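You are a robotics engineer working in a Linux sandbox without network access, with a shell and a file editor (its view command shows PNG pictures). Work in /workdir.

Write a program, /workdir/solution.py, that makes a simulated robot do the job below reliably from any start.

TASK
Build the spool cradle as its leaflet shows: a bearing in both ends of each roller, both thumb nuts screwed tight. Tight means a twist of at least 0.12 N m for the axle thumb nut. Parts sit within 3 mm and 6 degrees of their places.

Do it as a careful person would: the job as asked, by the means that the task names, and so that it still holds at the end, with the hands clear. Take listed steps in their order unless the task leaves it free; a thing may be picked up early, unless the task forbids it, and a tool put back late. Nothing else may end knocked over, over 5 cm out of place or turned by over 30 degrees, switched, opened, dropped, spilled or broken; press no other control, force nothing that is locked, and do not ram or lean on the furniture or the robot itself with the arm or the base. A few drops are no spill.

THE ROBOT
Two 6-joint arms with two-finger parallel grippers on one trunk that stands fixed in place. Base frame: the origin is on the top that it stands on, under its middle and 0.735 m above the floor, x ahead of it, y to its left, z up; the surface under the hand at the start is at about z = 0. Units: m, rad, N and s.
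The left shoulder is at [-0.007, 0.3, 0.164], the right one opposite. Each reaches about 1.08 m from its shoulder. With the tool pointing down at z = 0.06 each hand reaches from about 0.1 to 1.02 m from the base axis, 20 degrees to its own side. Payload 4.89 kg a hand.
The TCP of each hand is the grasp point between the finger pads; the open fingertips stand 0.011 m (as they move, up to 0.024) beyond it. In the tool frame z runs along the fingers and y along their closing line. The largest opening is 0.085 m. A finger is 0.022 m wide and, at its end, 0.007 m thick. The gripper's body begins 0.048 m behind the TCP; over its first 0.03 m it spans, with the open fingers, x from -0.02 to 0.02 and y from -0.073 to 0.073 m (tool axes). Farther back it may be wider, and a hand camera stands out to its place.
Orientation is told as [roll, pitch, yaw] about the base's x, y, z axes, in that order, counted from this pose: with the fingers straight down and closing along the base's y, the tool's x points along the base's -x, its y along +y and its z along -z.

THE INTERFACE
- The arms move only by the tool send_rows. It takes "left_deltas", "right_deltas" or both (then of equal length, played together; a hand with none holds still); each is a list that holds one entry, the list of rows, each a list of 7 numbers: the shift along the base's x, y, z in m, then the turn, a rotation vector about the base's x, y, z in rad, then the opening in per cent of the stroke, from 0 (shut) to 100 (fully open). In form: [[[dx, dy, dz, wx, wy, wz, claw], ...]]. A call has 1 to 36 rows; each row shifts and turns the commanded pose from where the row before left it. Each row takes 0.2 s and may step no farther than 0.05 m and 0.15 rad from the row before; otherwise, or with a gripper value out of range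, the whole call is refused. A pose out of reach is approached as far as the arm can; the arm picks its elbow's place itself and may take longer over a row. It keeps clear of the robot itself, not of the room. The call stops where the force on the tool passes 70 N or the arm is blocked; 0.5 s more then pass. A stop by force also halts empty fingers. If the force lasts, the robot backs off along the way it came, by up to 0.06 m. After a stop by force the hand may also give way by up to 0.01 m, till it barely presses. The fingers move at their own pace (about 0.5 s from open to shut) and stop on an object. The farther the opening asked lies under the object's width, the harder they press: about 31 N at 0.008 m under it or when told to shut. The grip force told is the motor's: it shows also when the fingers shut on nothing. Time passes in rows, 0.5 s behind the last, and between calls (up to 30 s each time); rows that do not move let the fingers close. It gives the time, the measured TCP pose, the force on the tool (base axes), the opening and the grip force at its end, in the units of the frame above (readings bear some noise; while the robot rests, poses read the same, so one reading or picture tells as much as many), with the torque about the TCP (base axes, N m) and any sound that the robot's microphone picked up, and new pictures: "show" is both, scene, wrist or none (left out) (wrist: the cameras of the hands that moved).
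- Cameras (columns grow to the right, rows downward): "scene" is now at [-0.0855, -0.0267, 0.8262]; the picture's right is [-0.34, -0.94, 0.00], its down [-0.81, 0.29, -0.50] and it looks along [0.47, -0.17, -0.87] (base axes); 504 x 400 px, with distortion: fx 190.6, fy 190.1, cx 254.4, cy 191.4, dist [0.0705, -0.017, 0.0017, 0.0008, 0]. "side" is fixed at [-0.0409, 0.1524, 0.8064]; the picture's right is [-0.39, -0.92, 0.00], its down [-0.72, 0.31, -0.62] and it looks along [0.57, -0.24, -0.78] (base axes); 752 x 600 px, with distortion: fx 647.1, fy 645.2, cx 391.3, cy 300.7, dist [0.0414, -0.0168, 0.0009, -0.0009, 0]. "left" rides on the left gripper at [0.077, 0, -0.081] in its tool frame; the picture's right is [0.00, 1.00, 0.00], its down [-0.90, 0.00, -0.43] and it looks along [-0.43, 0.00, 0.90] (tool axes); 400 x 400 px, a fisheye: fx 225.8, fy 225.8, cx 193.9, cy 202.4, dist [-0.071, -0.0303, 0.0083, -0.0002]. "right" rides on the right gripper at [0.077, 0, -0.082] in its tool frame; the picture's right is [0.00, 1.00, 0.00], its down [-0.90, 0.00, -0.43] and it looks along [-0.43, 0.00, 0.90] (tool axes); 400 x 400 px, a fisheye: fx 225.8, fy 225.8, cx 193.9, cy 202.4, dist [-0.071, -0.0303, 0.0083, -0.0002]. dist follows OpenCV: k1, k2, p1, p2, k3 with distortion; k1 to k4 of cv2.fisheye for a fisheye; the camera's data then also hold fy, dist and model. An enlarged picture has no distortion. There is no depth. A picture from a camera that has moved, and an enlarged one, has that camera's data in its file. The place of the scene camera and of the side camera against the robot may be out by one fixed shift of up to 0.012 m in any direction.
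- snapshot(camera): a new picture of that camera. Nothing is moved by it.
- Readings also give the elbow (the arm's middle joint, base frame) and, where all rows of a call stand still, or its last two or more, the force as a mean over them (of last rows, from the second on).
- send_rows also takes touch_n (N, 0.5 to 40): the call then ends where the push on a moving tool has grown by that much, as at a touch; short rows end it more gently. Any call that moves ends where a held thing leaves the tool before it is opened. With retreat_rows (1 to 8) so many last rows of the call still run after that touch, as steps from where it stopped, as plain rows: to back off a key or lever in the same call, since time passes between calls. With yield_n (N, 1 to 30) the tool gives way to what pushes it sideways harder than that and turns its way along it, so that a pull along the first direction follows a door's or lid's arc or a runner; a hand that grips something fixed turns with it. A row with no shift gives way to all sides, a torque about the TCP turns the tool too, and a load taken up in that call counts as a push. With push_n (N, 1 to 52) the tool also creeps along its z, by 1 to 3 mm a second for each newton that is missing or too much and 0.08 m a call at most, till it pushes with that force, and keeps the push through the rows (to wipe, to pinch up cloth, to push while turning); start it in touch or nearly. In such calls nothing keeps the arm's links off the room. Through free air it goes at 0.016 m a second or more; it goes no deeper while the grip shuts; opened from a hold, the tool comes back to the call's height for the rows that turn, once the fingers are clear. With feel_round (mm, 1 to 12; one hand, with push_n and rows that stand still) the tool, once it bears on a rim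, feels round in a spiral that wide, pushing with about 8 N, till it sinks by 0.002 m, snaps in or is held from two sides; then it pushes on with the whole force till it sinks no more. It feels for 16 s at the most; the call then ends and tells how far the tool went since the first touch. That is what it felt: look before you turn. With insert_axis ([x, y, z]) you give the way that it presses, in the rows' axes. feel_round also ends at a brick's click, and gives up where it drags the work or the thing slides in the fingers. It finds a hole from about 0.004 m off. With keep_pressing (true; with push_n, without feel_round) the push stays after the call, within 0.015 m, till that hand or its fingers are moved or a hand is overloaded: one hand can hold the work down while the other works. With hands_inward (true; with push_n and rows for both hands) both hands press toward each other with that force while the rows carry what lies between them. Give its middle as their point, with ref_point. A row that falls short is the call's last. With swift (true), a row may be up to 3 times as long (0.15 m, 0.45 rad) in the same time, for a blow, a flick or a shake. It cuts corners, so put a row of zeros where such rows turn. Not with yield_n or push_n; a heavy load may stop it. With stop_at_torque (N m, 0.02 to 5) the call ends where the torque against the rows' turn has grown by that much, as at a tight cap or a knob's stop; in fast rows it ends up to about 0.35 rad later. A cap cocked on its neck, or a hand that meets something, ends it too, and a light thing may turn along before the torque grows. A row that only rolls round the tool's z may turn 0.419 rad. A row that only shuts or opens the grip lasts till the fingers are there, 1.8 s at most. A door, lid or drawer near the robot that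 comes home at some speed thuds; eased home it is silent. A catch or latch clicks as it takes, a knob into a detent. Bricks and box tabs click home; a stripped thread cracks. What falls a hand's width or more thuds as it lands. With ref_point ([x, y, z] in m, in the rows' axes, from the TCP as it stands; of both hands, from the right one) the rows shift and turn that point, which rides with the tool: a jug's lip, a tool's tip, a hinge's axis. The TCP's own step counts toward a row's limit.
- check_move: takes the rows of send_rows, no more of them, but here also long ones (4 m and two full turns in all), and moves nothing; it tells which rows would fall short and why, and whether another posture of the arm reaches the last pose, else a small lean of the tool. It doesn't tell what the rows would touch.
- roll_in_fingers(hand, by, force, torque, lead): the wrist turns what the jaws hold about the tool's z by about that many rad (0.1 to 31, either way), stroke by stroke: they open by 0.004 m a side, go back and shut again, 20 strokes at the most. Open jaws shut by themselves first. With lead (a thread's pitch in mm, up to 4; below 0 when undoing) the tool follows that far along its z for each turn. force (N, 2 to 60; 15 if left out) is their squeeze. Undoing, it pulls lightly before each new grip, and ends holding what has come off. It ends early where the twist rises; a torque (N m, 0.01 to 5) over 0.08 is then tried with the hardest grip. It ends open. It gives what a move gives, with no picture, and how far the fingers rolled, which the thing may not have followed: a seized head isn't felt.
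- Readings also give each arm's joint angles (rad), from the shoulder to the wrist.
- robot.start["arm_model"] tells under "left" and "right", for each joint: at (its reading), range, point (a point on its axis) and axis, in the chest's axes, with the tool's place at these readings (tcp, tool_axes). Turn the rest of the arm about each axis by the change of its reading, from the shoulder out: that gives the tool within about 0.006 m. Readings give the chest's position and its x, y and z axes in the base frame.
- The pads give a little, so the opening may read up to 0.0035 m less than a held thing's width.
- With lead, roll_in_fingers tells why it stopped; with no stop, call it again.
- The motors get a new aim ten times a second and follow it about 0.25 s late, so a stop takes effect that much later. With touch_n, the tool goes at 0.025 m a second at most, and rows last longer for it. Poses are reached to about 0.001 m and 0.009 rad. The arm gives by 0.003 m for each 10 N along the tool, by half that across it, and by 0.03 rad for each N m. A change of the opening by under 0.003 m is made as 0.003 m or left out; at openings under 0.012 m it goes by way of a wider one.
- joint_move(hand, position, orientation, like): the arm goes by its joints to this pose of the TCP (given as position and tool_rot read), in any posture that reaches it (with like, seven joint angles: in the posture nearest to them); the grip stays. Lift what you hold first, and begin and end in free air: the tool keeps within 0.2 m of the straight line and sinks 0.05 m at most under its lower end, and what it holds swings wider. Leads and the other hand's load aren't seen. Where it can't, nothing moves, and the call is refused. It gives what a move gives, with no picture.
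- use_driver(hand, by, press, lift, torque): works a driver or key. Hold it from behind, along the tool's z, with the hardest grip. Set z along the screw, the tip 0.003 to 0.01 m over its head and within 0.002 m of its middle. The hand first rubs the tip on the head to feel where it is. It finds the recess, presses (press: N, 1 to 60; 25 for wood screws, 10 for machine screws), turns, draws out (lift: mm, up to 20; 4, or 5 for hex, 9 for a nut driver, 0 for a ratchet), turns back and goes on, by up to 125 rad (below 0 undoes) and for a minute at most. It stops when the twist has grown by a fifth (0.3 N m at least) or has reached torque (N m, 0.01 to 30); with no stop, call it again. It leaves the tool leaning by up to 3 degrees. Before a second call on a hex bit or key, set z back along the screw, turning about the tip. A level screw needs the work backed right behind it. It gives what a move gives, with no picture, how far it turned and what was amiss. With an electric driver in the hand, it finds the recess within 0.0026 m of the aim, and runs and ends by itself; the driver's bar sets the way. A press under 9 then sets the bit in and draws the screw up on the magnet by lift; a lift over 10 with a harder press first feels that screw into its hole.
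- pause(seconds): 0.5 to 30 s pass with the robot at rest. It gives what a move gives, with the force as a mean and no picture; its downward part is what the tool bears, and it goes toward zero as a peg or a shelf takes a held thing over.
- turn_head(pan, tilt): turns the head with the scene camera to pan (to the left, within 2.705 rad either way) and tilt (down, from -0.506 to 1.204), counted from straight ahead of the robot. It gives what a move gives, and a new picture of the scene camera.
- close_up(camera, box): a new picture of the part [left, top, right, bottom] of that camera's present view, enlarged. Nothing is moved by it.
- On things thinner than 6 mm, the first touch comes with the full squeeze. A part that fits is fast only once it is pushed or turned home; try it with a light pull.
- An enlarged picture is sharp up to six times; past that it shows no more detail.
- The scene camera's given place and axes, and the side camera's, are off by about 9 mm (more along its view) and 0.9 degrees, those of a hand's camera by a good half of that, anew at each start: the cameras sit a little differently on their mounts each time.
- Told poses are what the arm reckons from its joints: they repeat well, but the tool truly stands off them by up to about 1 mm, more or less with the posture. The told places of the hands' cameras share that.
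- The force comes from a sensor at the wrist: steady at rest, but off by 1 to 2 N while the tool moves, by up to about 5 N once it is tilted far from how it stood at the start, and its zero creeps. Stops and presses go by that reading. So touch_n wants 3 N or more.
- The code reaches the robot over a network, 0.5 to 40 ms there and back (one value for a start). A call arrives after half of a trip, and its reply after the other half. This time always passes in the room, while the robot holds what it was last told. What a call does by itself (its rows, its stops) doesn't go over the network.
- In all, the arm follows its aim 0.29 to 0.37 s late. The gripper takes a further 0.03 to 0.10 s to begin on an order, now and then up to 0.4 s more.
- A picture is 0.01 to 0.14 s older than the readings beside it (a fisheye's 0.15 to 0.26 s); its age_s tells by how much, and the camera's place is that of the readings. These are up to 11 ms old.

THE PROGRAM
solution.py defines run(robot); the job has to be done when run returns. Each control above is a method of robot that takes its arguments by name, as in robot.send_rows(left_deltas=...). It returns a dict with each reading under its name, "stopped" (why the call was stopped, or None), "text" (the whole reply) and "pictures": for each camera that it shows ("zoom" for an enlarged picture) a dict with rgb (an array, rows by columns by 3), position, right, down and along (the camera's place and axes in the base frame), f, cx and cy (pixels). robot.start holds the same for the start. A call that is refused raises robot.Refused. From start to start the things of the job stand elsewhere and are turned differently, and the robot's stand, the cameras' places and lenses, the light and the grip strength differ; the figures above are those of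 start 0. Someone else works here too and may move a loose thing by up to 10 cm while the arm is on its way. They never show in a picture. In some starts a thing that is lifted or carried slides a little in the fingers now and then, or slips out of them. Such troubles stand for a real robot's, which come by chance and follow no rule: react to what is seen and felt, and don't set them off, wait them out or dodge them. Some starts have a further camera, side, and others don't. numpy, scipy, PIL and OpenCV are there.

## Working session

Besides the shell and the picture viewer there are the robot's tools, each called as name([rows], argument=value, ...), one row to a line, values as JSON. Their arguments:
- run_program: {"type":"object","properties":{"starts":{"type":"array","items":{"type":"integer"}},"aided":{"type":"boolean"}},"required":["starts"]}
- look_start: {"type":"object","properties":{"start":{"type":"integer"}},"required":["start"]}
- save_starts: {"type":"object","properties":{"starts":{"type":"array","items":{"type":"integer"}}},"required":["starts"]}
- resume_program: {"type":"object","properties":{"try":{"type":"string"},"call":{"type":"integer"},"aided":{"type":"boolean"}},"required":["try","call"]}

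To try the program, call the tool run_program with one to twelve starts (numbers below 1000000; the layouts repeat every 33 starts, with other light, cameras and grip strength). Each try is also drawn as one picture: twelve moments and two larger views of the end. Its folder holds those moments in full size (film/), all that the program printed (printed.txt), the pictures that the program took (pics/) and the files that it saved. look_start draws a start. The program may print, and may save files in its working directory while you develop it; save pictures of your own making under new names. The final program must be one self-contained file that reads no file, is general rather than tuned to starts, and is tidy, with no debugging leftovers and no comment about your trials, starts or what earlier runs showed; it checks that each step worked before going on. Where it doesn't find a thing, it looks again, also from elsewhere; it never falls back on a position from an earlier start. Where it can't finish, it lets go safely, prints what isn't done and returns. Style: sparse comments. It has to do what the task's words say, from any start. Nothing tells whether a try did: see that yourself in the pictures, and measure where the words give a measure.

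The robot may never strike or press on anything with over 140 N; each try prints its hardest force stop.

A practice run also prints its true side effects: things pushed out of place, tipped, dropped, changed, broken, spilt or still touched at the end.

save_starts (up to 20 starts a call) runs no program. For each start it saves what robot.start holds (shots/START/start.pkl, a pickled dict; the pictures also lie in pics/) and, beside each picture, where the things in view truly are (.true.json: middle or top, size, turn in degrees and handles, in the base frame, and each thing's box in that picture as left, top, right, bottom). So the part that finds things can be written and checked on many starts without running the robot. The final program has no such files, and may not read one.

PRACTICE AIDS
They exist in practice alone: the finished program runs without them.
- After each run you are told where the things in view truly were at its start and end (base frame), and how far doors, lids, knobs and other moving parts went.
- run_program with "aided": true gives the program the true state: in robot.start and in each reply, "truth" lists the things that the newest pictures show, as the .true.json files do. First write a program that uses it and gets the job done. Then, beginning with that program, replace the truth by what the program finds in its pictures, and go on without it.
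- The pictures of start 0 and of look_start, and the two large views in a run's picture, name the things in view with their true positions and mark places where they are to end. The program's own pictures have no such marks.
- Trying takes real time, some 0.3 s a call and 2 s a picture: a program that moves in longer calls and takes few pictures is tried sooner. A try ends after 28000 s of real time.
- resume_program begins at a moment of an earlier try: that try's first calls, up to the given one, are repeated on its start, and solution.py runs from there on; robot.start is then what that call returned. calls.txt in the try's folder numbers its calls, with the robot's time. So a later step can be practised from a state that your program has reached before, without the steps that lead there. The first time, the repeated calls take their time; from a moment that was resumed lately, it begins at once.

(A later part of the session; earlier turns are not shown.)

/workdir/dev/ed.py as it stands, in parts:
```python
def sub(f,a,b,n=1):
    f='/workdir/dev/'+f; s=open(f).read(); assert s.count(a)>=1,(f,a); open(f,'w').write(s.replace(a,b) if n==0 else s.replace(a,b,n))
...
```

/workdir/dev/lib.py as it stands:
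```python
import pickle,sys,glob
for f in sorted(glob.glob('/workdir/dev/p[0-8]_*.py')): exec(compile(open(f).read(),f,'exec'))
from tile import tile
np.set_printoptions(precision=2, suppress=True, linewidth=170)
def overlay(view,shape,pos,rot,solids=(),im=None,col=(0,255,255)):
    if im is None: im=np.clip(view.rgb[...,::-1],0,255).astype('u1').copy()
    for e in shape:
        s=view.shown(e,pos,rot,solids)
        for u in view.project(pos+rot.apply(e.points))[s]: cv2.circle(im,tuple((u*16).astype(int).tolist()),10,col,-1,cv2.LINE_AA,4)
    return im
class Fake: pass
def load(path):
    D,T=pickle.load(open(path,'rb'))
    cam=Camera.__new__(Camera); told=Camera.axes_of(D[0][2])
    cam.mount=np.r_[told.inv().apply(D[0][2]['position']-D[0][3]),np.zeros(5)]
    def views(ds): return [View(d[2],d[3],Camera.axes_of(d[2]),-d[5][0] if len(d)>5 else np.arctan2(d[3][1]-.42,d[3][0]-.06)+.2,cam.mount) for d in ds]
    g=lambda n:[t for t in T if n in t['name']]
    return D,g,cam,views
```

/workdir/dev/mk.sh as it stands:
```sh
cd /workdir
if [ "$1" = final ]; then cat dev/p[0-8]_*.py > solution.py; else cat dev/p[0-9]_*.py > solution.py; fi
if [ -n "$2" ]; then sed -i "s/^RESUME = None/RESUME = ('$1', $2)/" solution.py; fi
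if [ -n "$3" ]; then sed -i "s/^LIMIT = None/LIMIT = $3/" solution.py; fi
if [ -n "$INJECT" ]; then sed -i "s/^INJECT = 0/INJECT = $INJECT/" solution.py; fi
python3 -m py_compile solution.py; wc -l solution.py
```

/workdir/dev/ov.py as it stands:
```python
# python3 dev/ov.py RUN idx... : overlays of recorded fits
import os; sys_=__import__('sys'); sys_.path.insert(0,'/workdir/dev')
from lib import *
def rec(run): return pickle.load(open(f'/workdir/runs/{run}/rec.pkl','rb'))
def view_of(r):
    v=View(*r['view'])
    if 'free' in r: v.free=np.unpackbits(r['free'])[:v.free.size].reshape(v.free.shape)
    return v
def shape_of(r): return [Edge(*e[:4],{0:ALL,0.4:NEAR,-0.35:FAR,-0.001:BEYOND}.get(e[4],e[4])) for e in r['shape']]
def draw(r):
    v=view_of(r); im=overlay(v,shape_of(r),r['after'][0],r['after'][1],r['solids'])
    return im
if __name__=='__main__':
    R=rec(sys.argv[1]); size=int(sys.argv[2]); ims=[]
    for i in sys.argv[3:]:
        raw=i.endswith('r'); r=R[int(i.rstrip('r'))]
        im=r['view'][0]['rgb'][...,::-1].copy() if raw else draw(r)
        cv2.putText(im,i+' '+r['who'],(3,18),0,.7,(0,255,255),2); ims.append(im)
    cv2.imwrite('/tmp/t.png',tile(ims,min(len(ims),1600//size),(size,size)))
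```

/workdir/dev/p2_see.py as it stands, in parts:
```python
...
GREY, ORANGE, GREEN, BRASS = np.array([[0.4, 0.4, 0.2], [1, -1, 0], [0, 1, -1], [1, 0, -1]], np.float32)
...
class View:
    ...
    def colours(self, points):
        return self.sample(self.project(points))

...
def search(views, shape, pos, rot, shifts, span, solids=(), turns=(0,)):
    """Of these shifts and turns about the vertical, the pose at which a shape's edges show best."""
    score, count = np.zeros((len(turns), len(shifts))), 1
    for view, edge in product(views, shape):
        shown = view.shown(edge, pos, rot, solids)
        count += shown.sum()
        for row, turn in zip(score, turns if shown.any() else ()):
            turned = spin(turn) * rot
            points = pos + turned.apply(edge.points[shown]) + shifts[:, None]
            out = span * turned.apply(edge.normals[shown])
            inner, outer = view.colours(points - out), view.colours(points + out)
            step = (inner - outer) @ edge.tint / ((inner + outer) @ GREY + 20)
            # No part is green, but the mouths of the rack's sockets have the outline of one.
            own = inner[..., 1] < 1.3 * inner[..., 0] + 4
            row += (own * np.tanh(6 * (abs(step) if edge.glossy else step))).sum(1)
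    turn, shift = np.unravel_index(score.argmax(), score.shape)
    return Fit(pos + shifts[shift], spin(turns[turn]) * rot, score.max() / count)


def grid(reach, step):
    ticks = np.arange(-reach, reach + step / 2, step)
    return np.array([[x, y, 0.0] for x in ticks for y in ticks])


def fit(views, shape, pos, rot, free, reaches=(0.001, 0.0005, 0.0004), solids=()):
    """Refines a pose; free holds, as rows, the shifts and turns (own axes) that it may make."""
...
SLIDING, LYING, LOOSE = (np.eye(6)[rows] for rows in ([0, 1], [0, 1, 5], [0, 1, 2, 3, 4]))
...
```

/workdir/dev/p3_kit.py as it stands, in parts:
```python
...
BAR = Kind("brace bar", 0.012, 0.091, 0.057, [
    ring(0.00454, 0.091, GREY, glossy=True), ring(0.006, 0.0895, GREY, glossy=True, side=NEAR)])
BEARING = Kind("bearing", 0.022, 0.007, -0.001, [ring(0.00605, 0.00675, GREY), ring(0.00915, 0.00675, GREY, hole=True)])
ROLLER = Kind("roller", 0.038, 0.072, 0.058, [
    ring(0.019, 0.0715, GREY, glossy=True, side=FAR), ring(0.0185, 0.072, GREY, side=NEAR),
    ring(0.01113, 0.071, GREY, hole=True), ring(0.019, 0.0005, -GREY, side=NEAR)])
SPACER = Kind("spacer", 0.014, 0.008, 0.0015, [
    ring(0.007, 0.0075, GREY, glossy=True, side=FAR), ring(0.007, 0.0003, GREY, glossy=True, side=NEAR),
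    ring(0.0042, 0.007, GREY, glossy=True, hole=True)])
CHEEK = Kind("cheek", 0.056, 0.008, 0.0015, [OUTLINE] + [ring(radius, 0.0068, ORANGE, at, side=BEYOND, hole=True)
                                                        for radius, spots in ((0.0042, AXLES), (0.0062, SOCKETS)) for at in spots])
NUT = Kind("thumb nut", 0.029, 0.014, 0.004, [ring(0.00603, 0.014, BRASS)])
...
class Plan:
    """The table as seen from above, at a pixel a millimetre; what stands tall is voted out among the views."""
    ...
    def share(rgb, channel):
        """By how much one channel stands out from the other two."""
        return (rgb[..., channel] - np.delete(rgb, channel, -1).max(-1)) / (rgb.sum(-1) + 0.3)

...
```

```bash
cd /workdir; sed -n 331,640p dev/p4_job.py; cat dev/p9_debug.py
```

```text
        if pitch:
            hand.go(at_height(spot, CLEAR), lean=leaning(yaw, pitch), pivot=pivot, rest=1)
        return hand.lower(spot[2], 5, pivot) - spot[2]

    def pick(self, kind):
        """Takes a part; tells whether it can be fitted from that hold."""
        parts = [part for part in self.loose if part.kind is kind]
        for part in sorted(parts, key=lambda part: self.tries_at(part.pos)):
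            self.tried.append(part.pos)
            seen = self.inspect(part)
            if seen:
                break
        else:
            raise Mishap("no %s is to be seen" % kind.name)
        stance, plain = self.stance_for(seen)
        if self.reach(stance, kind.width) > 0.002:
            raise Mishap("the fingers met something beside the %s" % kind.name)
        near = self.see(seen, 0.004)
        if near is None:
            raise Mishap("the %s is not between the fingers" % kind.name)
        self.hand.settle(stance.spot + flat(near.pos - seen.pos), pivot=tips(kind.width, stance.pitch))
        self.grasp(near, kind.width)
        self.loose = [other for other in self.loose if other is not part]
        return plain

    def retrieve(self, stray):
        """Takes a stray by touch; one that lies is best scooped up with the hand leaning along it."""
        hand, (kind, spot, axis), solids = self.hand, stray, self.obstacles()
        if axis is None:
            tip = spot + max(kind.hold, 0.0015) * UP
            holds = [(kind.width, [(tip, yaw, pitch) for yaw in hand.yaws(spot) for pitch in pitches])
                     for pitches in ([0], [0.35, 0.6, 0.8, -0.35, -0.6])]
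        else:
            tip = spot + max(kind.width / 2 - 0.009, 0.0015) * UP
            shares = {BAR.name: (0.1, 0.25, 0.4, -0.1, -0.25), ROLLER.name: (0.17, 0, -0.1)}.get(kind.name, [0])
            holds = [(waist(kind), [(tip + share * kind.height * heading(yaw), yaw, pitch) for share in shares
                                    for yaw in self.square(spin(axis), spot, 0.5 * pitch)]) for pitch in (SCOOP, 0, 0.4)]
            holds += [(kind.height, [(tip, yaw, 0) for yaw in self.square(spin(axis + np.pi / 2), spot)])] * (kind is not BAR)
        choices = [(width, *self.roomiest(stances, width + 0.012, solids)) for width, stances in holds]
        width, stance, room = max(choices, key=lambda choice: min(choice[2], 0.001))
        self.tried.append(spot)
        if room < -0.006:
            raise Mishap("there is no room to take the fallen %s" % kind.name)
        short = self.reach(stance, width)
        if short > kind.width / 2 + 0.008:
            raise Mishap("the fingers met something over the fallen %s" % kind.name)
        if short > 0.0005:
            hand.go(hand.pos + 0.001 * UP)
        if axis is None:
            self.grasp(Part(kind, spot, LEVEL), width)
        else:
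            rot = spin(axis if width == kind.height else stance.yaw) * Rot.from_rotvec([0, np.pi / 2, 0])
            self.grasp(Part(kind, spot + kind.width / 2 * UP - rot.apply(kind.height / 2 * UP), rot), width)

    def put_down(self):
        """Stands the held part where the table is freest or, if the hold does not allow it, lays it ready to be scooped up."""
        hand, (kind, at, turn), solids = self.hand, self.held, self.obstacles()
        spot = max((mm(x, y, 0) for x in range(220, 561, 20) for y in range(-160, 21, 20)), key=lambda spot: min(
            0.09, *(apart(spot, centre) - radius - 0.4 * top for centre, radius, top in solids)) - 0.03 * apart(spot, hand.pos))
        middle, axis = at + turn.apply(kind.height / 2 * UP), turn.apply(UP)
        stands = axis[2] > np.cos(SCOOP + 0.1)
        # A low part tips the rest of the way by itself, before the camera nears the table.
        pitch = max(-np.arctan2(axis[0], axis[2]), -0.5 if kind.height < 0.02 else -1) if stands else np.arcsin(axis[2])
        pitch *= abs(pitch) > 0.1
        tilt = Rot.from_rotvec([0, pitch, 0])
        down = at_height(spot, -tilt.apply(self.underside() - middle)[:, 2].min())
        tip = tilt.apply(tips(self.grip, pitch) - middle)
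        yaws = [SIDEWAYS] if kind is CHEEK else hand.yaws(spot)[2:-2]
        stances = [(down + spin(yaw).apply(tip), yaw, pitch) if stands else (spot, yaw, SCOOP) for yaw in yaws]
        yaw = (self.roomiest(stances, self.grip + 0.008, solids)[0] or Stance(spot, SIDEWAYS, pitch)).yaw
        if not stands:
            yaw = SIDEWAYS + wrap(2 * (yaw - np.arctan2(axis[1], axis[0]) - SIDEWAYS)) / 2
        self.rise()
        hand.go(at_height(spot, CLEAR + max(kind.height / 2, 0.015)), yaw, ZERO, pivot=middle)
        hand.go(None, lean=spin(yaw).apply(tilt.as_rotvec()), pivot=middle, rest=2)
        if hand.lower(down[2] - 0.006, 4, middle) > down[2] + 0.025:
            raise Mishap("the %s met something on its way down" % kind.name)
        self.let_go()
        if stands:
            self.loose.insert(0, Part(kind, spot, spin(swing_twist(hand.rot * turn)[1])))
        self.rise()

    # ------------------------------------------------ fitting

    def offer(self, kind, seat, entry):
        """Fetches a part and brings it just over its place."""
        if not self.held and not self.pick(kind):
            self.put_down()
            if not self.pick(kind):
                raise Mishap("there is no room to take the %s" % kind.name)
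        hand, (kind, at, turn) = self.hand, self.held
        spot = self.on_frame(seat)
        if kind is CHEEK:
            yaw = min(self.square(self.frame.rot, spot), key=lambda yaw: (spin(yaw) * turn * self.frame.rot.inv()).magnitude())
        else:
            end = (entry - 0.008 if kind in (BEARING, NUT) else spot[2]) + kind.hold
            solids = [solid for solid in self.obstacles() if apart(solid[0], spot) > 0.003]
            yaw = self.roomiest([(at_height(spot, end), yaw, 0) for yaw in hand.yaws(spot)], kind.width + 0.008, solids)[0].yaw
        height = CLEAR + max(-at[2], tip_length(kind.width))
        self.see_frame(yaw, height)
        hand.travel(at_height(self.on_frame(seat), height), yaw)
        if not self.holding():
            raise Mishap("the %s has slipped out of the fingers" % kind.name)
        self.see_held()
        lean, twist = swing_twist(self.held.rot)
        if kind is CHEEK:
            yaw += wrap(swing_twist(self.frame.rot)[1] - twist - yaw)
        over = entry + (0.012 if kind is BAR else 0.005)
        hand.settle(at_height(self.on_frame(seat), over), yaw, -spin(yaw).apply(lean), self.held.pos)

    def feed(self, end, force, past):
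        """Lowers the held part towards a height, trying round about while it sticks before another; gives the height reached."""
        hand, (kind, at, _) = self.hand, self.held
        over = hand.point(at)
        for offset in [None, *0.0016 * heading(np.array([0, 3, 1, 4, 2, 5]) * np.pi / 3)]:
            if offset is not None:
                hand.go(at_height(hand.aimed(at), over[2]), pivot=at)
                hand.go(over + offset, pivot=at, rest=2)
            reached = hand.lower(end, force, at)
            if not self.holding():
                raise Mishap("the %s has slipped out of the fingers" % kind.name)
            if reached < past:
                return reached
        raise Mishap("the %s does not go in" % kind.name)

    def set_in(self, kind, seat):
        entry = SOCKET_TOP if kind is BAR else AXLE_TOP
        self.offer(kind, seat, entry)
        reached = self.feed(seat[2] - 0.004, 8, entry - 0.007)
        if not -0.003 < reached - seat[2] < (0.005 if kind is BAR else 0.003):
            raise Mishap("the %s did not go into its place" % kind.name)
        self.let_go()

    def push_on(self, seat):
        """Starts a bearing on the axle, then pushes it home with the fingertips."""
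        hand, top = self.hand, seat[2] + BEARING.height
        if self.begun is None:
            self.offer(BEARING, seat, AXLE_TOP)
            self.begun = self.feed(AXLE_TOP - 0.012, 13, AXLE_TOP - 0.001)
            self.let_go()
            self.rise(AXLE_TOP + 0.012)
        else:
            self.see_frame(hand.yaw, CLEAR + 0.025)
        spot = self.on_frame(seat)
        if self.begun > 0.08 or top > 0.08:
            hand.go(at_height(spot, AXLE_TOP + 0.012), opening=GAP, pivot=tips(GAP), rest=2)
            hand.settle(at_height(spot, AXLE_TOP + 0.01), pivot=tips(GAP))
            self.begun = hand.press(at_height(spot, max(top, 0.078)), tips(GAP), home=top > 0.08) - BEARING.height
        if top < 0.08:
            # The axle is longer than the fingers: they reach down it leaning, with their corners.
            self.rise()
            solids = [solid for solid in self.obstacles() if apart(solid[0], spot) > 0.003 and solid[2] > 0.012]
            stances = [(at_height(spot, top), yaw, pitch) for yaw in hand.yaws(spot) for pitch in (0.6, -0.6)]
            _, yaw, pitch = self.roomiest(stances, GAP, solids)[0]
            hand.go(None, yaw, opening=GAP)
            hand.settle(at_height(spot, CLEAR), yaw, leaning(yaw, pitch), tips(GAP, pitch))
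            self.begun = hand.press(at_height(spot, top), tips(GAP, pitch)) - BEARING.height
        if abs(self.begun - seat[2]) > 0.0025:
            self.begun = self.begun if self.begun > seat[2] else None
            raise Mishap("the bearing did not go home")

    def screw_on(self, seat):
        """Screws a nut down stroke by stroke; the push that goes with each holds the light cradle fast."""
        hand, wide, pivot = self.hand, NUT.width + 0.012, tips(NUT.width)
        if self.begun is None:
            self.offer(NUT, seat, AXLE_TOP)
            self.begun = self.feed(AXLE_TOP - 0.007, 5, AXLE_TOP - 0.0012)
            spot = at_height(hand.point(self.held.pos), seat[2] + 0.0065)
        else:
            self.see_frame(hand.yaw, CLEAR + 0.025)
            spot = self.on_frame(seat) + 0.0065 * UP
            hand.go(at_height(spot, CLEAR), opening=wide, pivot=pivot, rest=2)
        low, high = hand.yaws(spot)[[0, -1]]
        unloaded, twists = [], [0]
        for _ in range(16):
            if not self.held:
                hand.go(at_height(spot, max(hand.aimed(pivot)[2], spot[2])), high, ZERO, pivot=pivot)
                hand.settle(spot, pivot=pivot)
                unloaded.append(hand.torque[2])
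                begun, self.begun = self.begun, None
                self.grasp(Part(NUT, hand.point(pivot) - 0.0065 * UP, LEVEL), NUT.width)
                self.begun = begun
            seated, began = twists[-1] > 0.1, hand.yaw
            if not seated:
                hand.bear(4 if self.begun > AXLE_TOP - 0.005 else 14)
                seated = not hand.move(yaw=max(began - TURN, low), stop_at_torque=0.08)
                self.begun -= (began - hand.yaw) * LEAD / (2 * np.pi)
            if seated and unloaded and self.begun < seat[2] + 0.003:
                twists.append(self.tighten(np.mean(unloaded), seat[2] + 0.0015))
            hand.ease()
            hand.move(opening=wide, rest=2)
            self.held = None
            if twists[-1] > TIGHT + 0.04 or min(twists[-2:]) > TIGHT:
                break
        else:
            raise Mishap("the thumb nut does not get tight")
        self.rise(seat[2] + NUT.height + 0.012)
        hand.go(None, opening=0.016, rest=2)
        if abs(hand.lower(seat[2] + NUT.height - 0.003, 4, tips(0.016)) - seat[2] - NUT.height) > 0.0025:
            raise Mishap("the thumb nut does not sit on the cheek")

    def tighten(self, unloaded, floor):
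        """Twists a seated nut in small steps while the fingertips stay over a floor; gives the twist that it bore."""
        hand, twists = self.hand, [0, 0, 0]
        hand.bear(24)
        while np.mean(twists[-3:]) < TIGHT + 0.07 and len(twists) < 12 and hand.move(yaw=hand.yaw - 0.05, rest=2):
            if hand.point(tips(NUT.width))[2] < floor:
                break
            twists.append(hand.torque[2] - unloaded)
        return np.convolve(twists, np.ones(3) / 3).max()

    def mount(self, kind, seat):
        if kind is BEARING:
            self.push_on(seat)
        elif kind is NUT:
            self.screw_on(seat)
        else:
            self.set_in(kind, seat)
        self.built.append((kind, seat))
        self.begun, self.tried = None, []
        self.rise()

    def withdraw(self):
        """Comes away from whatever went wrong."""
        self.hand.accept()
        if not self.holding():
            self.held = None
        elif self.begun is not None:
            self.let_go()
        self.rise()

    def recover(self, kind, seat, failures):
        """Gets ready for another try at a step: finds things again and picks up what has fallen."""
        self.withdraw()
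        if self.held and failures == 1:
            return
        for _ in range(3):
            if self.held:
                self.put_down()
            views = self.survey(self.scan(failures - 1))
            if self.begun is not None or self.muster(kind, seat) or kind is CHEEK:
                return
            if failures % 3 == 0 and any(part.kind is kind for part in self.loose):
                return
            stray = self.stray(kind, views)
            if stray is None:
                return
            self.retrieve(stray)
        self.put_down()

    def persist(self, action):
        for failures in range(TRIES):
            try:
                return action(failures)
            except (Mishap, self.robot.Refused):
                if failures == TRIES - 1:
                    raise

    def advance(self, failures):
        step = STEPS[len(self.built)]
        if failures:
            self.recover(*step, failures)
        self.mount(*step)

    def start(self):
        """Puts the other arm out of the way and gets to know the table."""
        other = Hand(self.robot, "right")
        other.go(at_height(other.pos, 0.42))
        other.go(mm(480, -140, 860), lean=np.array([0, -1.3, 0]))
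        self.persist(self.calibrate)

    def build(self):
        self.start()
        while len(self.built) < len(STEPS):
            self.persist(self.advance)

    def finish(self):
        self.withdraw()
        if self.held:
            self.put_down()
        self.rise(0.22)


def run(robot):
    builder = Builder(robot)
    for stage in (builder.build, builder.finish):
        try:
            stage()
        except (Mishap, robot.Refused) as why:
            print("Stopped:", why)
    left = [kind.name for kind, _ in STEPS[len(builder.built):]]
    print("Not fitted: " + ", ".join(left) if left else "The spool cradle is built.")


# ======== debugging
import pickle, sys, traceback, functools
np.set_printoptions(precision=1, suppress=True, linewidth=200)
LOG = open('log.txt', 'w'); REC = []; STATE = {'calls': 0, 'truth': {}}
def log(*a): print('[%d]' % STATE['calls'], *a, file=LOG, flush=True)
def short(v):
    if isinstance(v, Kind): return v.name
    if isinstance(v, (Part, Fit, Stray)): return '(' + ' '.join(short(x) for x in v) + ')'
    if isinstance(v, Rot): l, y = swing_twist(v); return 'lean%s yaw%.1f' % (np.degrees(l[:2]), np.degrees(y))
    if isinstance(v, np.ndarray): return str(v * 1e3) if v.size < 9 else '..'
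    if isinstance(v, float): return '%.4f' % v
    if isinstance(v, (list, tuple)): return '[' + ', '.join(short(x) for x in v) + ']' if len(v) < 5 else '[%d]' % len(v)
    return str(v)[:60]
def traced(owner, name, after=None, enter=False):
    f = getattr(owner, name)
    @functools.wraps(f)
    def g(self, *a, **k):
        if enter: log('>>', name, *map(short, a))
        r = f(self, *a, **k)
        if not enter or after: log('  ', name, *map(short, a), '->', short(r), after(self) if after else '')
        return r
    setattr(owner, name, g)
_fit = fit
def fit(views, shape, pos, rot, free, *a, **k):
    r = _fit(views, shape, pos, rot, free, *a, **k)
    who = sys._getframe(1).f_code.co_name
    v = views[0]
    if who != 'calibrate':
        h = STATE['builder'].hand
        log('     fit', len(REC), who, 'moved', (r.pos - pos) * 1e3, np.degrees((r.rot * rot.inv()).as_rotvec()), 'support %.2f' % r.support, ('hand %s z %.1f' % (h.rot.inv().apply(r.pos - h.pos) * 1e3, r.pos[2] * 1e3), [(t['centre'], t['tilt']) for t in STATE.get('last', []) if np.linalg.norm(t['centre'] - r.pos - [0, 0, t['size'][2] / 2]) < 0.012]) if who == 'see_held' else '')
        REC.append(dict(who=who, view=(v.picture, v.tcp, v.told, v.bearing, STATE['builder'].camera.mount), shape=[tuple(e) for e in shape], before=(pos, rot), after=tuple(r), solids=a[1] if len(a) > 1 else k.get('solids', ()), call=STATE['calls'], free=np.packbits(v.free), hand=(STATE['builder'].hand.pos, STATE['builder'].hand.rot)))
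    return r
hs = lambda h: 'pos %s aim %s F %s open %.1f %s' % (h.pos * 1e3, h.aim * 1e3, h.force, h.opening * 1e3, (h.stopped or '')[:14])
for n in ('lower', 'press', 'settle'): traced(Hand, n, hs)
for n, after in (('tighten', None), ('muster', None), ('feel_axle', None), ('see_stray', None), ('stray', None), ('grasp', lambda b: 'open %.1f' % (b.hand.opening * 1e3)), ('see_held', lambda b: short(b.held) + ' open %.1f' % (b.hand.opening * 1e3)), ('see_frame', lambda b: short(b.frame)),
                 ('survey', lambda b: short(b.frame) + short(b.rack) + ' '.join('%s%s' % (p.kind.name, p.pos[:2] * 1e3) for p in b.loose if p.pos[2] < 0.002))):
    if hasattr(Builder, n): traced(Builder, n, after)
_room = Builder.roomiest
def roomiest(self, *a):
    r = _room(self, *a); log('   roomiest', short(r[0]) if r[0] else None, 'room %.1f' % (r[1] * 1e3)); return r
Builder.roomiest = roomiest
for n in ('mount', 'recover', 'put_down', 'retrieve'):
    if hasattr(Builder, n): traced(Builder, n, enter=True)
_move = Hand.move
def move(self, *a, **k):
    r = _move(self, *a, **k)
    if sys._getframe(1).f_code.co_name in ('press', 'screw_on', 'bear', 'tighten'): log('       m', k, hs(self), 'T', self.torque * 1e3, 'yaw %.2f' % swing_twist(self.rot)[1], 'sq %.1f' % self.squeeze)
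    return r
Hand.move = move
traced(Camera, 'calibrate', lambda c: c.mount * 1e3)
def truths(kind=''): return ' '.join('%s%s/%d' % (t['name'].split()[-1], (np.array(t['centre']) * 1e3).astype(int), t['tilt']) for t in STATE['truth'].values() if kind in t['name'] and (kind or 0.1 < t['centre'][0] < 0.8) and (not kind or 'rack' not in t['name']))
_scan = Builder.scan
def scan(self, *a):
    STATE['truth'] = {}
    r = _scan(self, *a)
    if self.built or STATE['calls'] > 20: log('   TRUTH', truths(STEPS[len(self.built)][0].name), '|', truths())
    REC.append(dict(who='survey', views=[(v.picture, v.tcp, v.told, v.bearing, self.camera.mount) for v in r], truth=dict(STATE['truth']), built=len(self.built), held=self.held and self.held.kind.name, call=STATE['calls']))
    log('   scan', len(REC) - 1)
    return r
Builder.scan = scan
_cal = Camera.calibrate
def calibrate(self, views, shape, pos, rot):
    REC.append(dict(who='cal', views=[(v.picture, v.tcp, v.told, v.bearing, self.mount) for v in views], before=(pos, rot)))
    return _cal(self, views, shape, pos, rot)
Camera.calibrate = calibrate
_init = Builder.__init__
def init(self, robot): STATE['builder'] = self; _init(self, robot)
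Builder.__init__ = init
import io, os
KINDS = {k.name: k for k in (FRAME, RACK, BAR, BEARING, ROLLER, SPACER, CHEEK, NUT)}
class Pk(pickle.Pickler):
    def persistent_id(self, o):
        if isinstance(o, Kind): return ('kind', o.name)
        if isinstance(o, Spy): return ('robot',)
        if isinstance(o, type) and o.__name__ in ('Part', 'Hand', 'Camera', 'Builder', 'Fit', 'View', 'Edge'): return ('class', o.__name__)
class Unpk(pickle.Unpickler):
    def persistent_load(self, p): return KINDS[p[1]] if p[0] == 'kind' else STATE['robot'] if p[0] == 'robot' else globals()[p[1]]
_mount = Builder.mount
def mount(self, *a):
    if not self.held: Pk(open('state_%d.pkl' % STATE['calls'], 'wb')).dump(self.__dict__)
    return _mount(self, *a)
Builder.mount = mount
INJECT = 0
LIMIT = None
_adv = Builder.advance
def advance(self, f):
    if LIMIT and len(self.built) >= LIMIT: raise KeyError('limit')
    return _adv(self, f)
Builder.advance = advance
RESUME = None
if RESUME:
    def init(self, robot):
        STATE['builder'] = self; STATE['calls'] = RESUME[1]
        self.begun = self.edge = self.grip = None; self.__dict__.update(Unpk(open('/workdir/runs/%s/state_%d.pkl' % RESUME, 'rb')).load())
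    Builder.__init__ = init; Builder.start = lambda self: None
_mi = Mishap.__init__
def mi(self, *a): log('!!', *a, hs(STATE['builder'].hand)); _mi(self, *a)
Mishap.__init__ = mi
class Spy:
    def __init__(self, robot): self._r = robot
    def __getattr__(self, n):
        f = getattr(self._r, n)
        if n in ('start', 'Refused'): return f
        def g(**k):
            b = STATE.get('builder')
            if INJECT and n == 'send_rows' and b and b.held and b.begun is None and 'touch_n' not in k and len(b.built) not in STATE.setdefault('dropped', {}):
                rng = STATE.setdefault('rng', np.random.default_rng(int(b.frame.pos[0] * 1e6)))
                left = STATE.setdefault('fuse%d' % len(b.built), [int(rng.integers(1, 22)) if rng.random() < INJECT else 10 ** 6])
                rows = k['left_deltas'][0]
                if left[0] < len(rows):
                    cut = [list(x) for x in rows[:left[0] + 2]]
                    for x in cut[left[0]:]: x[6] = 100 * (b.grip + 0.008) / STROKE
                    cut = cut + [[0] * 6 + [cut[-1][6]]] * 1
                    f(left_deltas=[cut[:36]]); r = f(left_deltas=[[[0.0] * 7] * 2]); STATE['calls'] += 2
                    STATE['dropped'][len(b.built)] = 1
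                    log('## DROP', b.held.kind.name, np.array(r['left_position']) * 1e3, 'open', r['left_opening'])
                    r['stopped'] = 'injected'
                    return r
                left[0] -= len(rows)
            r = f(**k); STATE['calls'] += 1
            for t in r.get('truth', []): STATE['truth'][(t['name'], tuple(t['centre']))] = t
            STATE['last'] = r.get('truth', [])
            extra = [l for l in r['text'].split('\n') if not l.startswith(('left', 'right', 'chest', 'head', 'time'))]
            if n in ('roll_in_fingers', 'pause') or (n == 'send_rows' and any('as much as was asked' not in l for l in extra)): log('     @', n, {a: b for a, b in k.items() if 'deltas' not in a}, extra, r['left_position'], r['left_ft_force'], r['left_wrist_torque'], r['left_opening'])
            return r
        return g
_run = run
def run(robot):
    STATE['robot'] = Spy(robot)
    try: _run(STATE['robot'])
    except KeyError as e: log('LIMIT', e, traceback.format_exc()[-300:] if 'limit' not in str(e) else '')
    except Exception: log(traceback.format_exc()); print(traceback.format_exc()[-600:])
    STATE['truth'] = {}; STATE['robot'].snapshot(camera='scene'); log('END', truths())
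    for r in REC:
        for v in r.get('views', [r.get('view')]): v[0].pop('truth', None)
    pickle.dump(REC, open('rec.pkl', 'wb'))
```

```bash
cd /workdir; cat dev/t25.py; cat dev/base.py; ls runs | tail -30; cat dev/dr.sh; cat dev/lg.sh; cat dev/rep.sh
```

```text
import sys; sys.path.insert(0,'/workdir/dev')
from ov import *
import collections
out=collections.defaultdict(list)
for run in ['031_start36','031_start44','031_start38','038_start5','038_start3','040_start42','040_start43','040_start41','040_start38']:
    for i,r in enumerate(rec(run)):
        if r['who'] in('see','recognise'):
            sh=shape_of(r); k=[k for k in (BAR,BEARING,ROLLER,SPACER,NUT,CHEEK) if len(k.shape)==len(sh) and np.allclose(k.shape[0].points[0],sh[0].points[0])][0]
            if k is CHEEK or (k is BEARING and i%3): continue
            v=view_of(r); pos,rot,s=r['after']
            p=search([v],k.shape,pos,rot,grid(0.006,0.0005),0.0004).pos; s2=fit([v],k.shape,p,rot,SLIDING,(0.0006,0.0004,0.0003)).support
            out[k.name,bool(s>0.66)].append(round(float(s2),2))
for k in sorted(out): l=np.sort(out[k]); print(k,len(l),l[:4],l[-9:])
import numpy as np, pickle, time
from scipy.spatial.transform import Rotation as Rot
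np.set_printoptions(precision=4, suppress=True, linewidth=160)
R0 = np.diag([-1.0, 1.0, -1.0])
def ori(yaw, pitch=0.0):
    return Rot.from_euler('z', yaw) * Rot.from_euler('y', pitch)
class Arm:
    def __init__(s, robot, side):
        s.robot, s.side = robot, side
        s.last = robot.start
        s.claw = s.last[side+'_opening']
        s.sync()
    def sync(s):
        s.p = np.array(s.last[s.side+'_position']); s.r = Rot.from_euler('xyz', s.last[s.side+'_tool_rot'])
    @property
    def pos(s): return np.array(s.last[s.side+'_position'])
    def rep(s, tag=''):
        l = s.last; h = s.side
        print(tag, 't', l['time'], 'p', l[h+'_position'], 'cmd', s.p, 'r', l[h+'_tool_rot'], 'F', l[h+'_ft_force'], 'T', l[h+'_wrist_torque'], 'open', l[h+'_opening'], 'g', l[h+'_gripper_force'], 'stop', l['stopped'])
    def go(s, p=None, r=None, w=None, step=0.04, n=1, tag='', still=0, **kw):
        p = s.p if p is None else np.array(p, float)
        r = s.r if r is None else r
        if w is not None: s.claw = w
        d = p - s.p; rv = (r * s.r.inv()).as_rotvec()
        n = max(n, int(np.ceil(np.linalg.norm(d)/step)), int(np.ceil(np.linalg.norm(rv)/0.14)))
        c = float(np.clip(s.claw/0.085*100, 0, 100))
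        rows = [list(d/n)+list(rv/n)+[c]]*n + [[0]*6+[c]]*still
        while rows:
            s.last = s.robot.send_rows(**{s.side+'_deltas': [rows[:36]]}, **kw)
            rows = rows[36:]
            if s.last['stopped']: break
        s.p, s.r = p, r
        s.rep(tag)
        if s.last['stopped'] or 'push_n' in kw or 'yield_n' in kw:
            print([l for l in s.last['text'].split('\n') if not l.startswith(('left','right','chest','head','time'))])
            s.sync()
        return s.last
def proj(pic, X):
    d = np.atleast_2d(X) - pic['position']
    x, y, z = d @ pic['right'], d @ pic['down'], d @ pic['along']
    if pic.get('model') != 'fisheye':
        return np.c_[pic['cx']+pic['f']*x/z, pic['cy']+pic['f']*y/z]
    r = np.hypot(x, y); th = np.arctan2(r, z); k = pic['dist']
    td = th*(1+k[0]*th**2+k[1]*th**4+k[2]*th**6+k[3]*th**8)
    return np.c_[pic['cx']+pic['f']*td*x/r, pic['cy']+pic['f']*td*y/r]
def zoom(robot, cam, pic, X, rad):
    X = np.array(X, float)
    pts = X + rad*np.array([pic['right'], -pic['right'], pic['down'], -pic['down']])
    uv = proj(pic, pts); c = proj(pic, X)[0]; h = np.abs(uv-c).max()
    H, W = pic['rgb'].shape[:2]
    box = [max(0,c[0]-h), max(0,c[1]-h), min(W,c[0]+h), min(H,c[1]+h)]
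    return robot.close_up(camera=cam, box=[float(b) for b in box])['pictures']['zoom']
031_start1
031_start33
031_start36
031_start37
031_start38
031_start39
031_start40
031_start41
031_start42
031_start43
031_start44
032_start66
032_start69
032_start73
032_start75
033_start69
034_start36
035_start36
036_start44
037_start44
038_start2
038_start3
038_start5
038_start7
039_start11
040_start38
040_start40
040_start41
040_start42
040_start43
# drops and what came of them
sh /workdir/dev/lg.sh $1 300 | grep "DROP\|!!\|TRUTH\| stray \|>> put_down\|heard\|Error" | grep -v "injected" | sed 's/ | .*//; s/ pos \[/ [/; s/ F \[.*//; s/ stray [a-z ]*\[6\] ->/ stray/; s/ open 0.0//; s/bearing\[/[/g; s/  */ /g; s/the hand did not get through//; s/(left hand)//' | cut -c1-${2:-110}
# condensed log
grep -v "^\[[0-9]*\]        m \|fit [0-9]\|  scan \|roomiest\|settle\|see_frame" /workdir/runs/$1/log.txt | sed 's/lean\[-*0\. *-*0\.\] //g; s/ aim \[[^]]*\]//' | cut -c1-${2:-170}
# mishaps of runs with this prefix
for d in /workdir/runs/$1*; do echo "== $(basename $d): mounts $(grep -c '>> mount' $d/log.txt) lowers $(grep -c ' lower ' $d/log.txt)"; grep '!!\|Traceback\|Error\|heard' $d/log.txt | cut -c1-${2:-150}; done
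```

```bash
cd /workdir; cat > dev/t26.py <<'EOF'
import sys; sys.path.insert(0,'/workdir/dev')
from ov import *
for run in ['038_start5','038_start3','040_start42','040_start43','040_start41','040_start38']:
    for i,r in enumerate(rec(run)):
        if r['who'] in('see','recognise'):
            sh=shape_of(r); k=[k for k in (BAR,BEARING,ROLLER,SPACER,NUT,CHEEK) if len(k.shape)==len(sh) and np.allclose(k.shape[0].points[0],sh[0].points[0])][0]
            if k is not BAR: continue
            v=view_of(r); pos,rot,s=r['after']
            p=search([v],k.shape,pos,rot,grid(0.006,0.0005),0.0004).pos; f=fit([v],k.shape,p,rot,SLIDING,(0.0006,0.0004,0.0003))
            g=Plan.share(v.colours(f.pos+f.rot.apply(k.shape[0].points*[.8,.8,1])[None]).mean((0,1)),1)
            if s<=0.66 and f.support>0.5: print(run,i,round(s,2),round(f.support,2),round(float(g),2),f.pos*1e3)
EOF
cat dev/ov.py | head -40; sh dev/mk.sh; python3 dev/t26.py
```

```text
# python3 dev/ov.py RUN idx... : overlays of recorded fits
import os; sys_=__import__('sys'); sys_.path.insert(0,'/workdir/dev')
from lib import *
def rec(run): return pickle.load(open(f'/workdir/runs/{run}/rec.pkl','rb'))
def view_of(r):
    v=View(*r['view'])
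    if 'free' in r: v.free=np.unpackbits(r['free'])[:v.free.size].reshape(v.free.shape)
    return v
def shape_of(r): return [Edge(*e[:4],{0:ALL,0.4:NEAR,-0.35:FAR,-0.001:BEYOND}.get(e[4],e[4])) for e in r['shape']]
def draw(r):
    v=view_of(r); im=overlay(v,shape_of(r),r['after'][0],r['after'][1],r['solids'])
    return im
if __name__=='__main__':
    R=rec(sys.argv[1]); size=int(sys.argv[2]); ims=[]
    for i in sys.argv[3:]:
        raw=i.endswith('r'); r=R[int(i.rstrip('r'))]
        im=r['view'][0]['rgb'][...,::-1].copy() if raw else draw(r)
        cv2.putText(im,i+' '+r['who'],(3,18),0,.7,(0,255,255),2); ims.append(im)
    cv2.imwrite('/tmp/t.png',tile(ims,min(len(ims),1600//size),(size,size)))
1486 solution.py
040_start42 14 0.33 0.74 0.0 [ 638.54 -111.57    5.  ]
040_start42 23 0.34 0.72 -0.0 [ 638.53 -111.6     5.  ]
040_start42 27 0.36 0.74 -0.01 [ 638.6  -111.46    5.  ]
040_start42 31 0.34 0.72 -0.03 [ 638.63 -111.32    5.  ]
040_start41 10 0.3 0.63 -0.56 [498.38 -73.84   8.  ]
040_start41 14 0.25 0.65 -0.55 [498.97 -73.68   8.  ]
```

```bash
cd /workdir; python3 dev/ov.py 040_start41 400 10r 14r; cp /tmp/t.png /tmp/t1.png; python3 dev/ov.py 040_start42 400 14r 23r; python3 -c "
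import cv2,numpy as np
cv2.imwrite('/tmp/t.png',np.hstack([cv2.imread('/tmp/t1.png'),cv2.imread('/tmp/t.png')]))"
```

```text
(no output)
```

View /tmp/t.png

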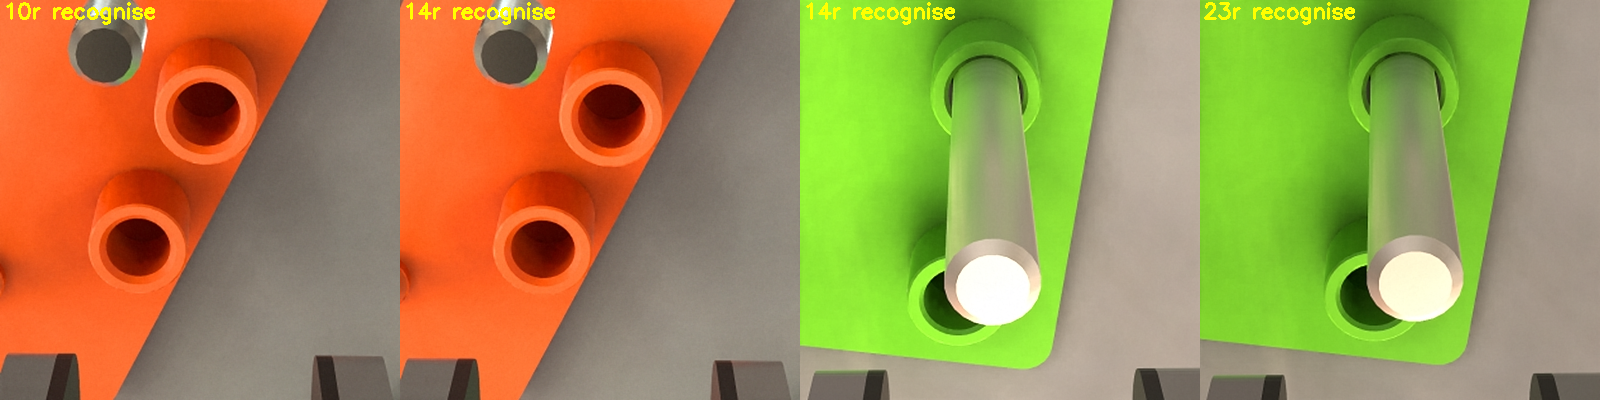

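```bash
cd /workdir; cat dev/ed.py; python3 - <<'EOF'
import sys; sys.path.insert(0,'/workdir/dev')
from ed import *
sub('/workdir/dev/p2_see.py','''            # No part is green, but the mouths of the rack's sockets have the outline of one.
            own = inner[..., 1] < 1.3 * inner[..., 0] + 4
''','''            # The mouths of green and orange sockets have the outline of a round part, but not its colour.
            red, green = inner[..., 0], inner[..., 1]
            own = (green < 1.3 * red + 4) & ((red < 1.9 * green + 8) | (edge.tint is ORANGE))
''',1)
EOF
sh dev/mk.sh; python3 dev/t26.py; python3 dev/t25.py
```

```text
def sub(f,a,b,n=1):
    f='/workdir/dev/'+f; s=open(f).read(); assert s.count(a)>=1,(f,a); open(f,'w').write(s.replace(a,b) if n==0 else s.replace(a,b,n))
def between(f,a,b,new):
    f='/workdir/dev/'+f; s=open(f).read(); i=s.index(a); j=s.index(b,i) if b else len(s); open(f,'w').write(s[:i]+new+s[j:])
1486 solution.py
040_start42 14 0.33 0.74 0.0 [ 638.54 -111.57    5.  ]
040_start42 23 0.34 0.72 -0.0 [ 638.53 -111.6     5.  ]
040_start42 27 0.36 0.74 -0.01 [ 638.6  -111.46    5.  ]
040_start42 31 0.34 0.72 -0.03 [ 638.63 -111.32    5.  ]
040_start41 10 0.3 0.63 -0.56 [498.38 -73.84   8.  ]
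040_start41 14 0.25 0.65 -0.55 [498.97 -73.68   8.  ]
('bearing', False) 117 [0. 0. 0. 0.] [0.42 0.43 0.44 0.44 0.45 0.46 0.48 0.51 0.52]
('bearing', True) 56 [0.68 0.92 0.94 1.  ] [1. 1. 1. 1. 1. 1. 1. 1. 1.]
('brace bar', False) 78 [0. 0. 0. 0.] [0.43 0.45 0.45 0.63 0.65 0.72 0.72 0.74 0.74]
('brace bar', True) 71 [0.71 0.72 0.74 0.78] [1. 1. 1. 1. 1. 1. 1. 1. 1.]
('roller', False) 20 [0. 0. 0. 0.] [0.1  0.1  0.11 0.11 0.11 0.11 0.12 0.13 0.15]
('roller', True) 21 [0.81 0.85 0.86 0.87] [0.94 0.97 0.97 0.99 1.   1.   1.   1.   1.  ]
('spacer', True) 4 [0.86 0.94 0.95 1.  ] [0.86 0.94 0.95 1.  ]
('thumb nut', False) 2 [0.   0.65] [0.   0.65]
('thumb nut', True) 4 [0.94 1.   1.   1.  ] [0.94 1.   1.   1.  ]Traceback (most recent call last):
  File "<stdin>", line 3, in <module>
  File "/workdir/dev/ed.py", line 2, in sub
    f='/workdir/dev/'+f; s=open(f).read(); assert s.count(a)>=1,(f,a); open(f,'w').write(s.replace(a,b) if n==0 else s.replace(a,b,n))
                           ~~~~^^^
FileNotFoundError: [Errno 2] No such file or directory: '/workdir/dev//workdir/dev/p2_see.py'
```

```bash
cd /workdir; python3 - <<'EOF'
import sys; sys.path.insert(0,'/workdir/dev')
from ed import *
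sub('p2_see.py','''            # No part is green, but the mouths of the rack's sockets have the outline of one.
            own = inner[..., 1] < 1.3 * inner[..., 0] + 4
''','''            # The mouths of green and orange sockets have the outline of a round part, but not its colour.
            red, green = inner[..., 0], inner[..., 1]
            own = (green < 1.3 * red + 4) & ((red < 1.9 * green + 8) | (edge.tint is ORANGE))
''',1)
EOF
sh dev/mk.sh; sed -i 's/if k is not BAR: continue/if k not in (BAR,NUT): continue/; s/for run in \[/for run in ["031_start36","031_start44","031_start38",/' dev/t26.py; python3 dev/t26.py; python3 dev/t25.py
```

```text
1487 solution.py
031_start38 84 0.65 0.65 -0.0 [176.47 -99.34   0.  ]
040_start42 14 0.33 0.74 0.0 [ 638.54 -111.57    5.  ]
040_start42 23 0.34 0.72 -0.0 [ 638.53 -111.6     5.  ]
040_start42 27 0.36 0.74 -0.01 [ 638.6  -111.46    5.  ]
040_start42 31 0.34 0.72 -0.03 [ 638.63 -111.32    5.  ]
('bearing', False) 117 [0. 0. 0. 0.] [0.42 0.43 0.44 0.44 0.45 0.46 0.48 0.51 0.52]
('bearing', True) 56 [0.68 0.92 0.94 1.  ] [1. 1. 1. 1. 1. 1. 1. 1. 1.]
('brace bar', False) 78 [0. 0. 0. 0.] [0.42 0.42 0.42 0.42 0.45 0.72 0.72 0.74 0.74]
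('brace bar', True) 71 [0.71 0.72 0.74 0.78] [1. 1. 1. 1. 1. 1. 1. 1. 1.]
('roller', False) 20 [0. 0. 0. 0.] [0.1  0.1  0.11 0.11 0.11 0.12 0.13 0.13 0.14]
('roller', True) 21 [0.81 0.85 0.86 0.87] [0.94 0.97 0.97 0.99 1.   1.   1.   1.   1.  ]
('spacer', True) 4 [0.86 0.94 0.95 1.  ] [0.86 0.94 0.95 1.  ]
('thumb nut', False) 2 [0.   0.65] [0.   0.65]
('thumb nut', True) 4 [0.94 1.   1.   1.  ] [0.94 1.   1.   1.  ]
```

```bash
cd /workdir; INJECT=0.35 sh dev/mk.sh
```

```text
1487 solution.py
```

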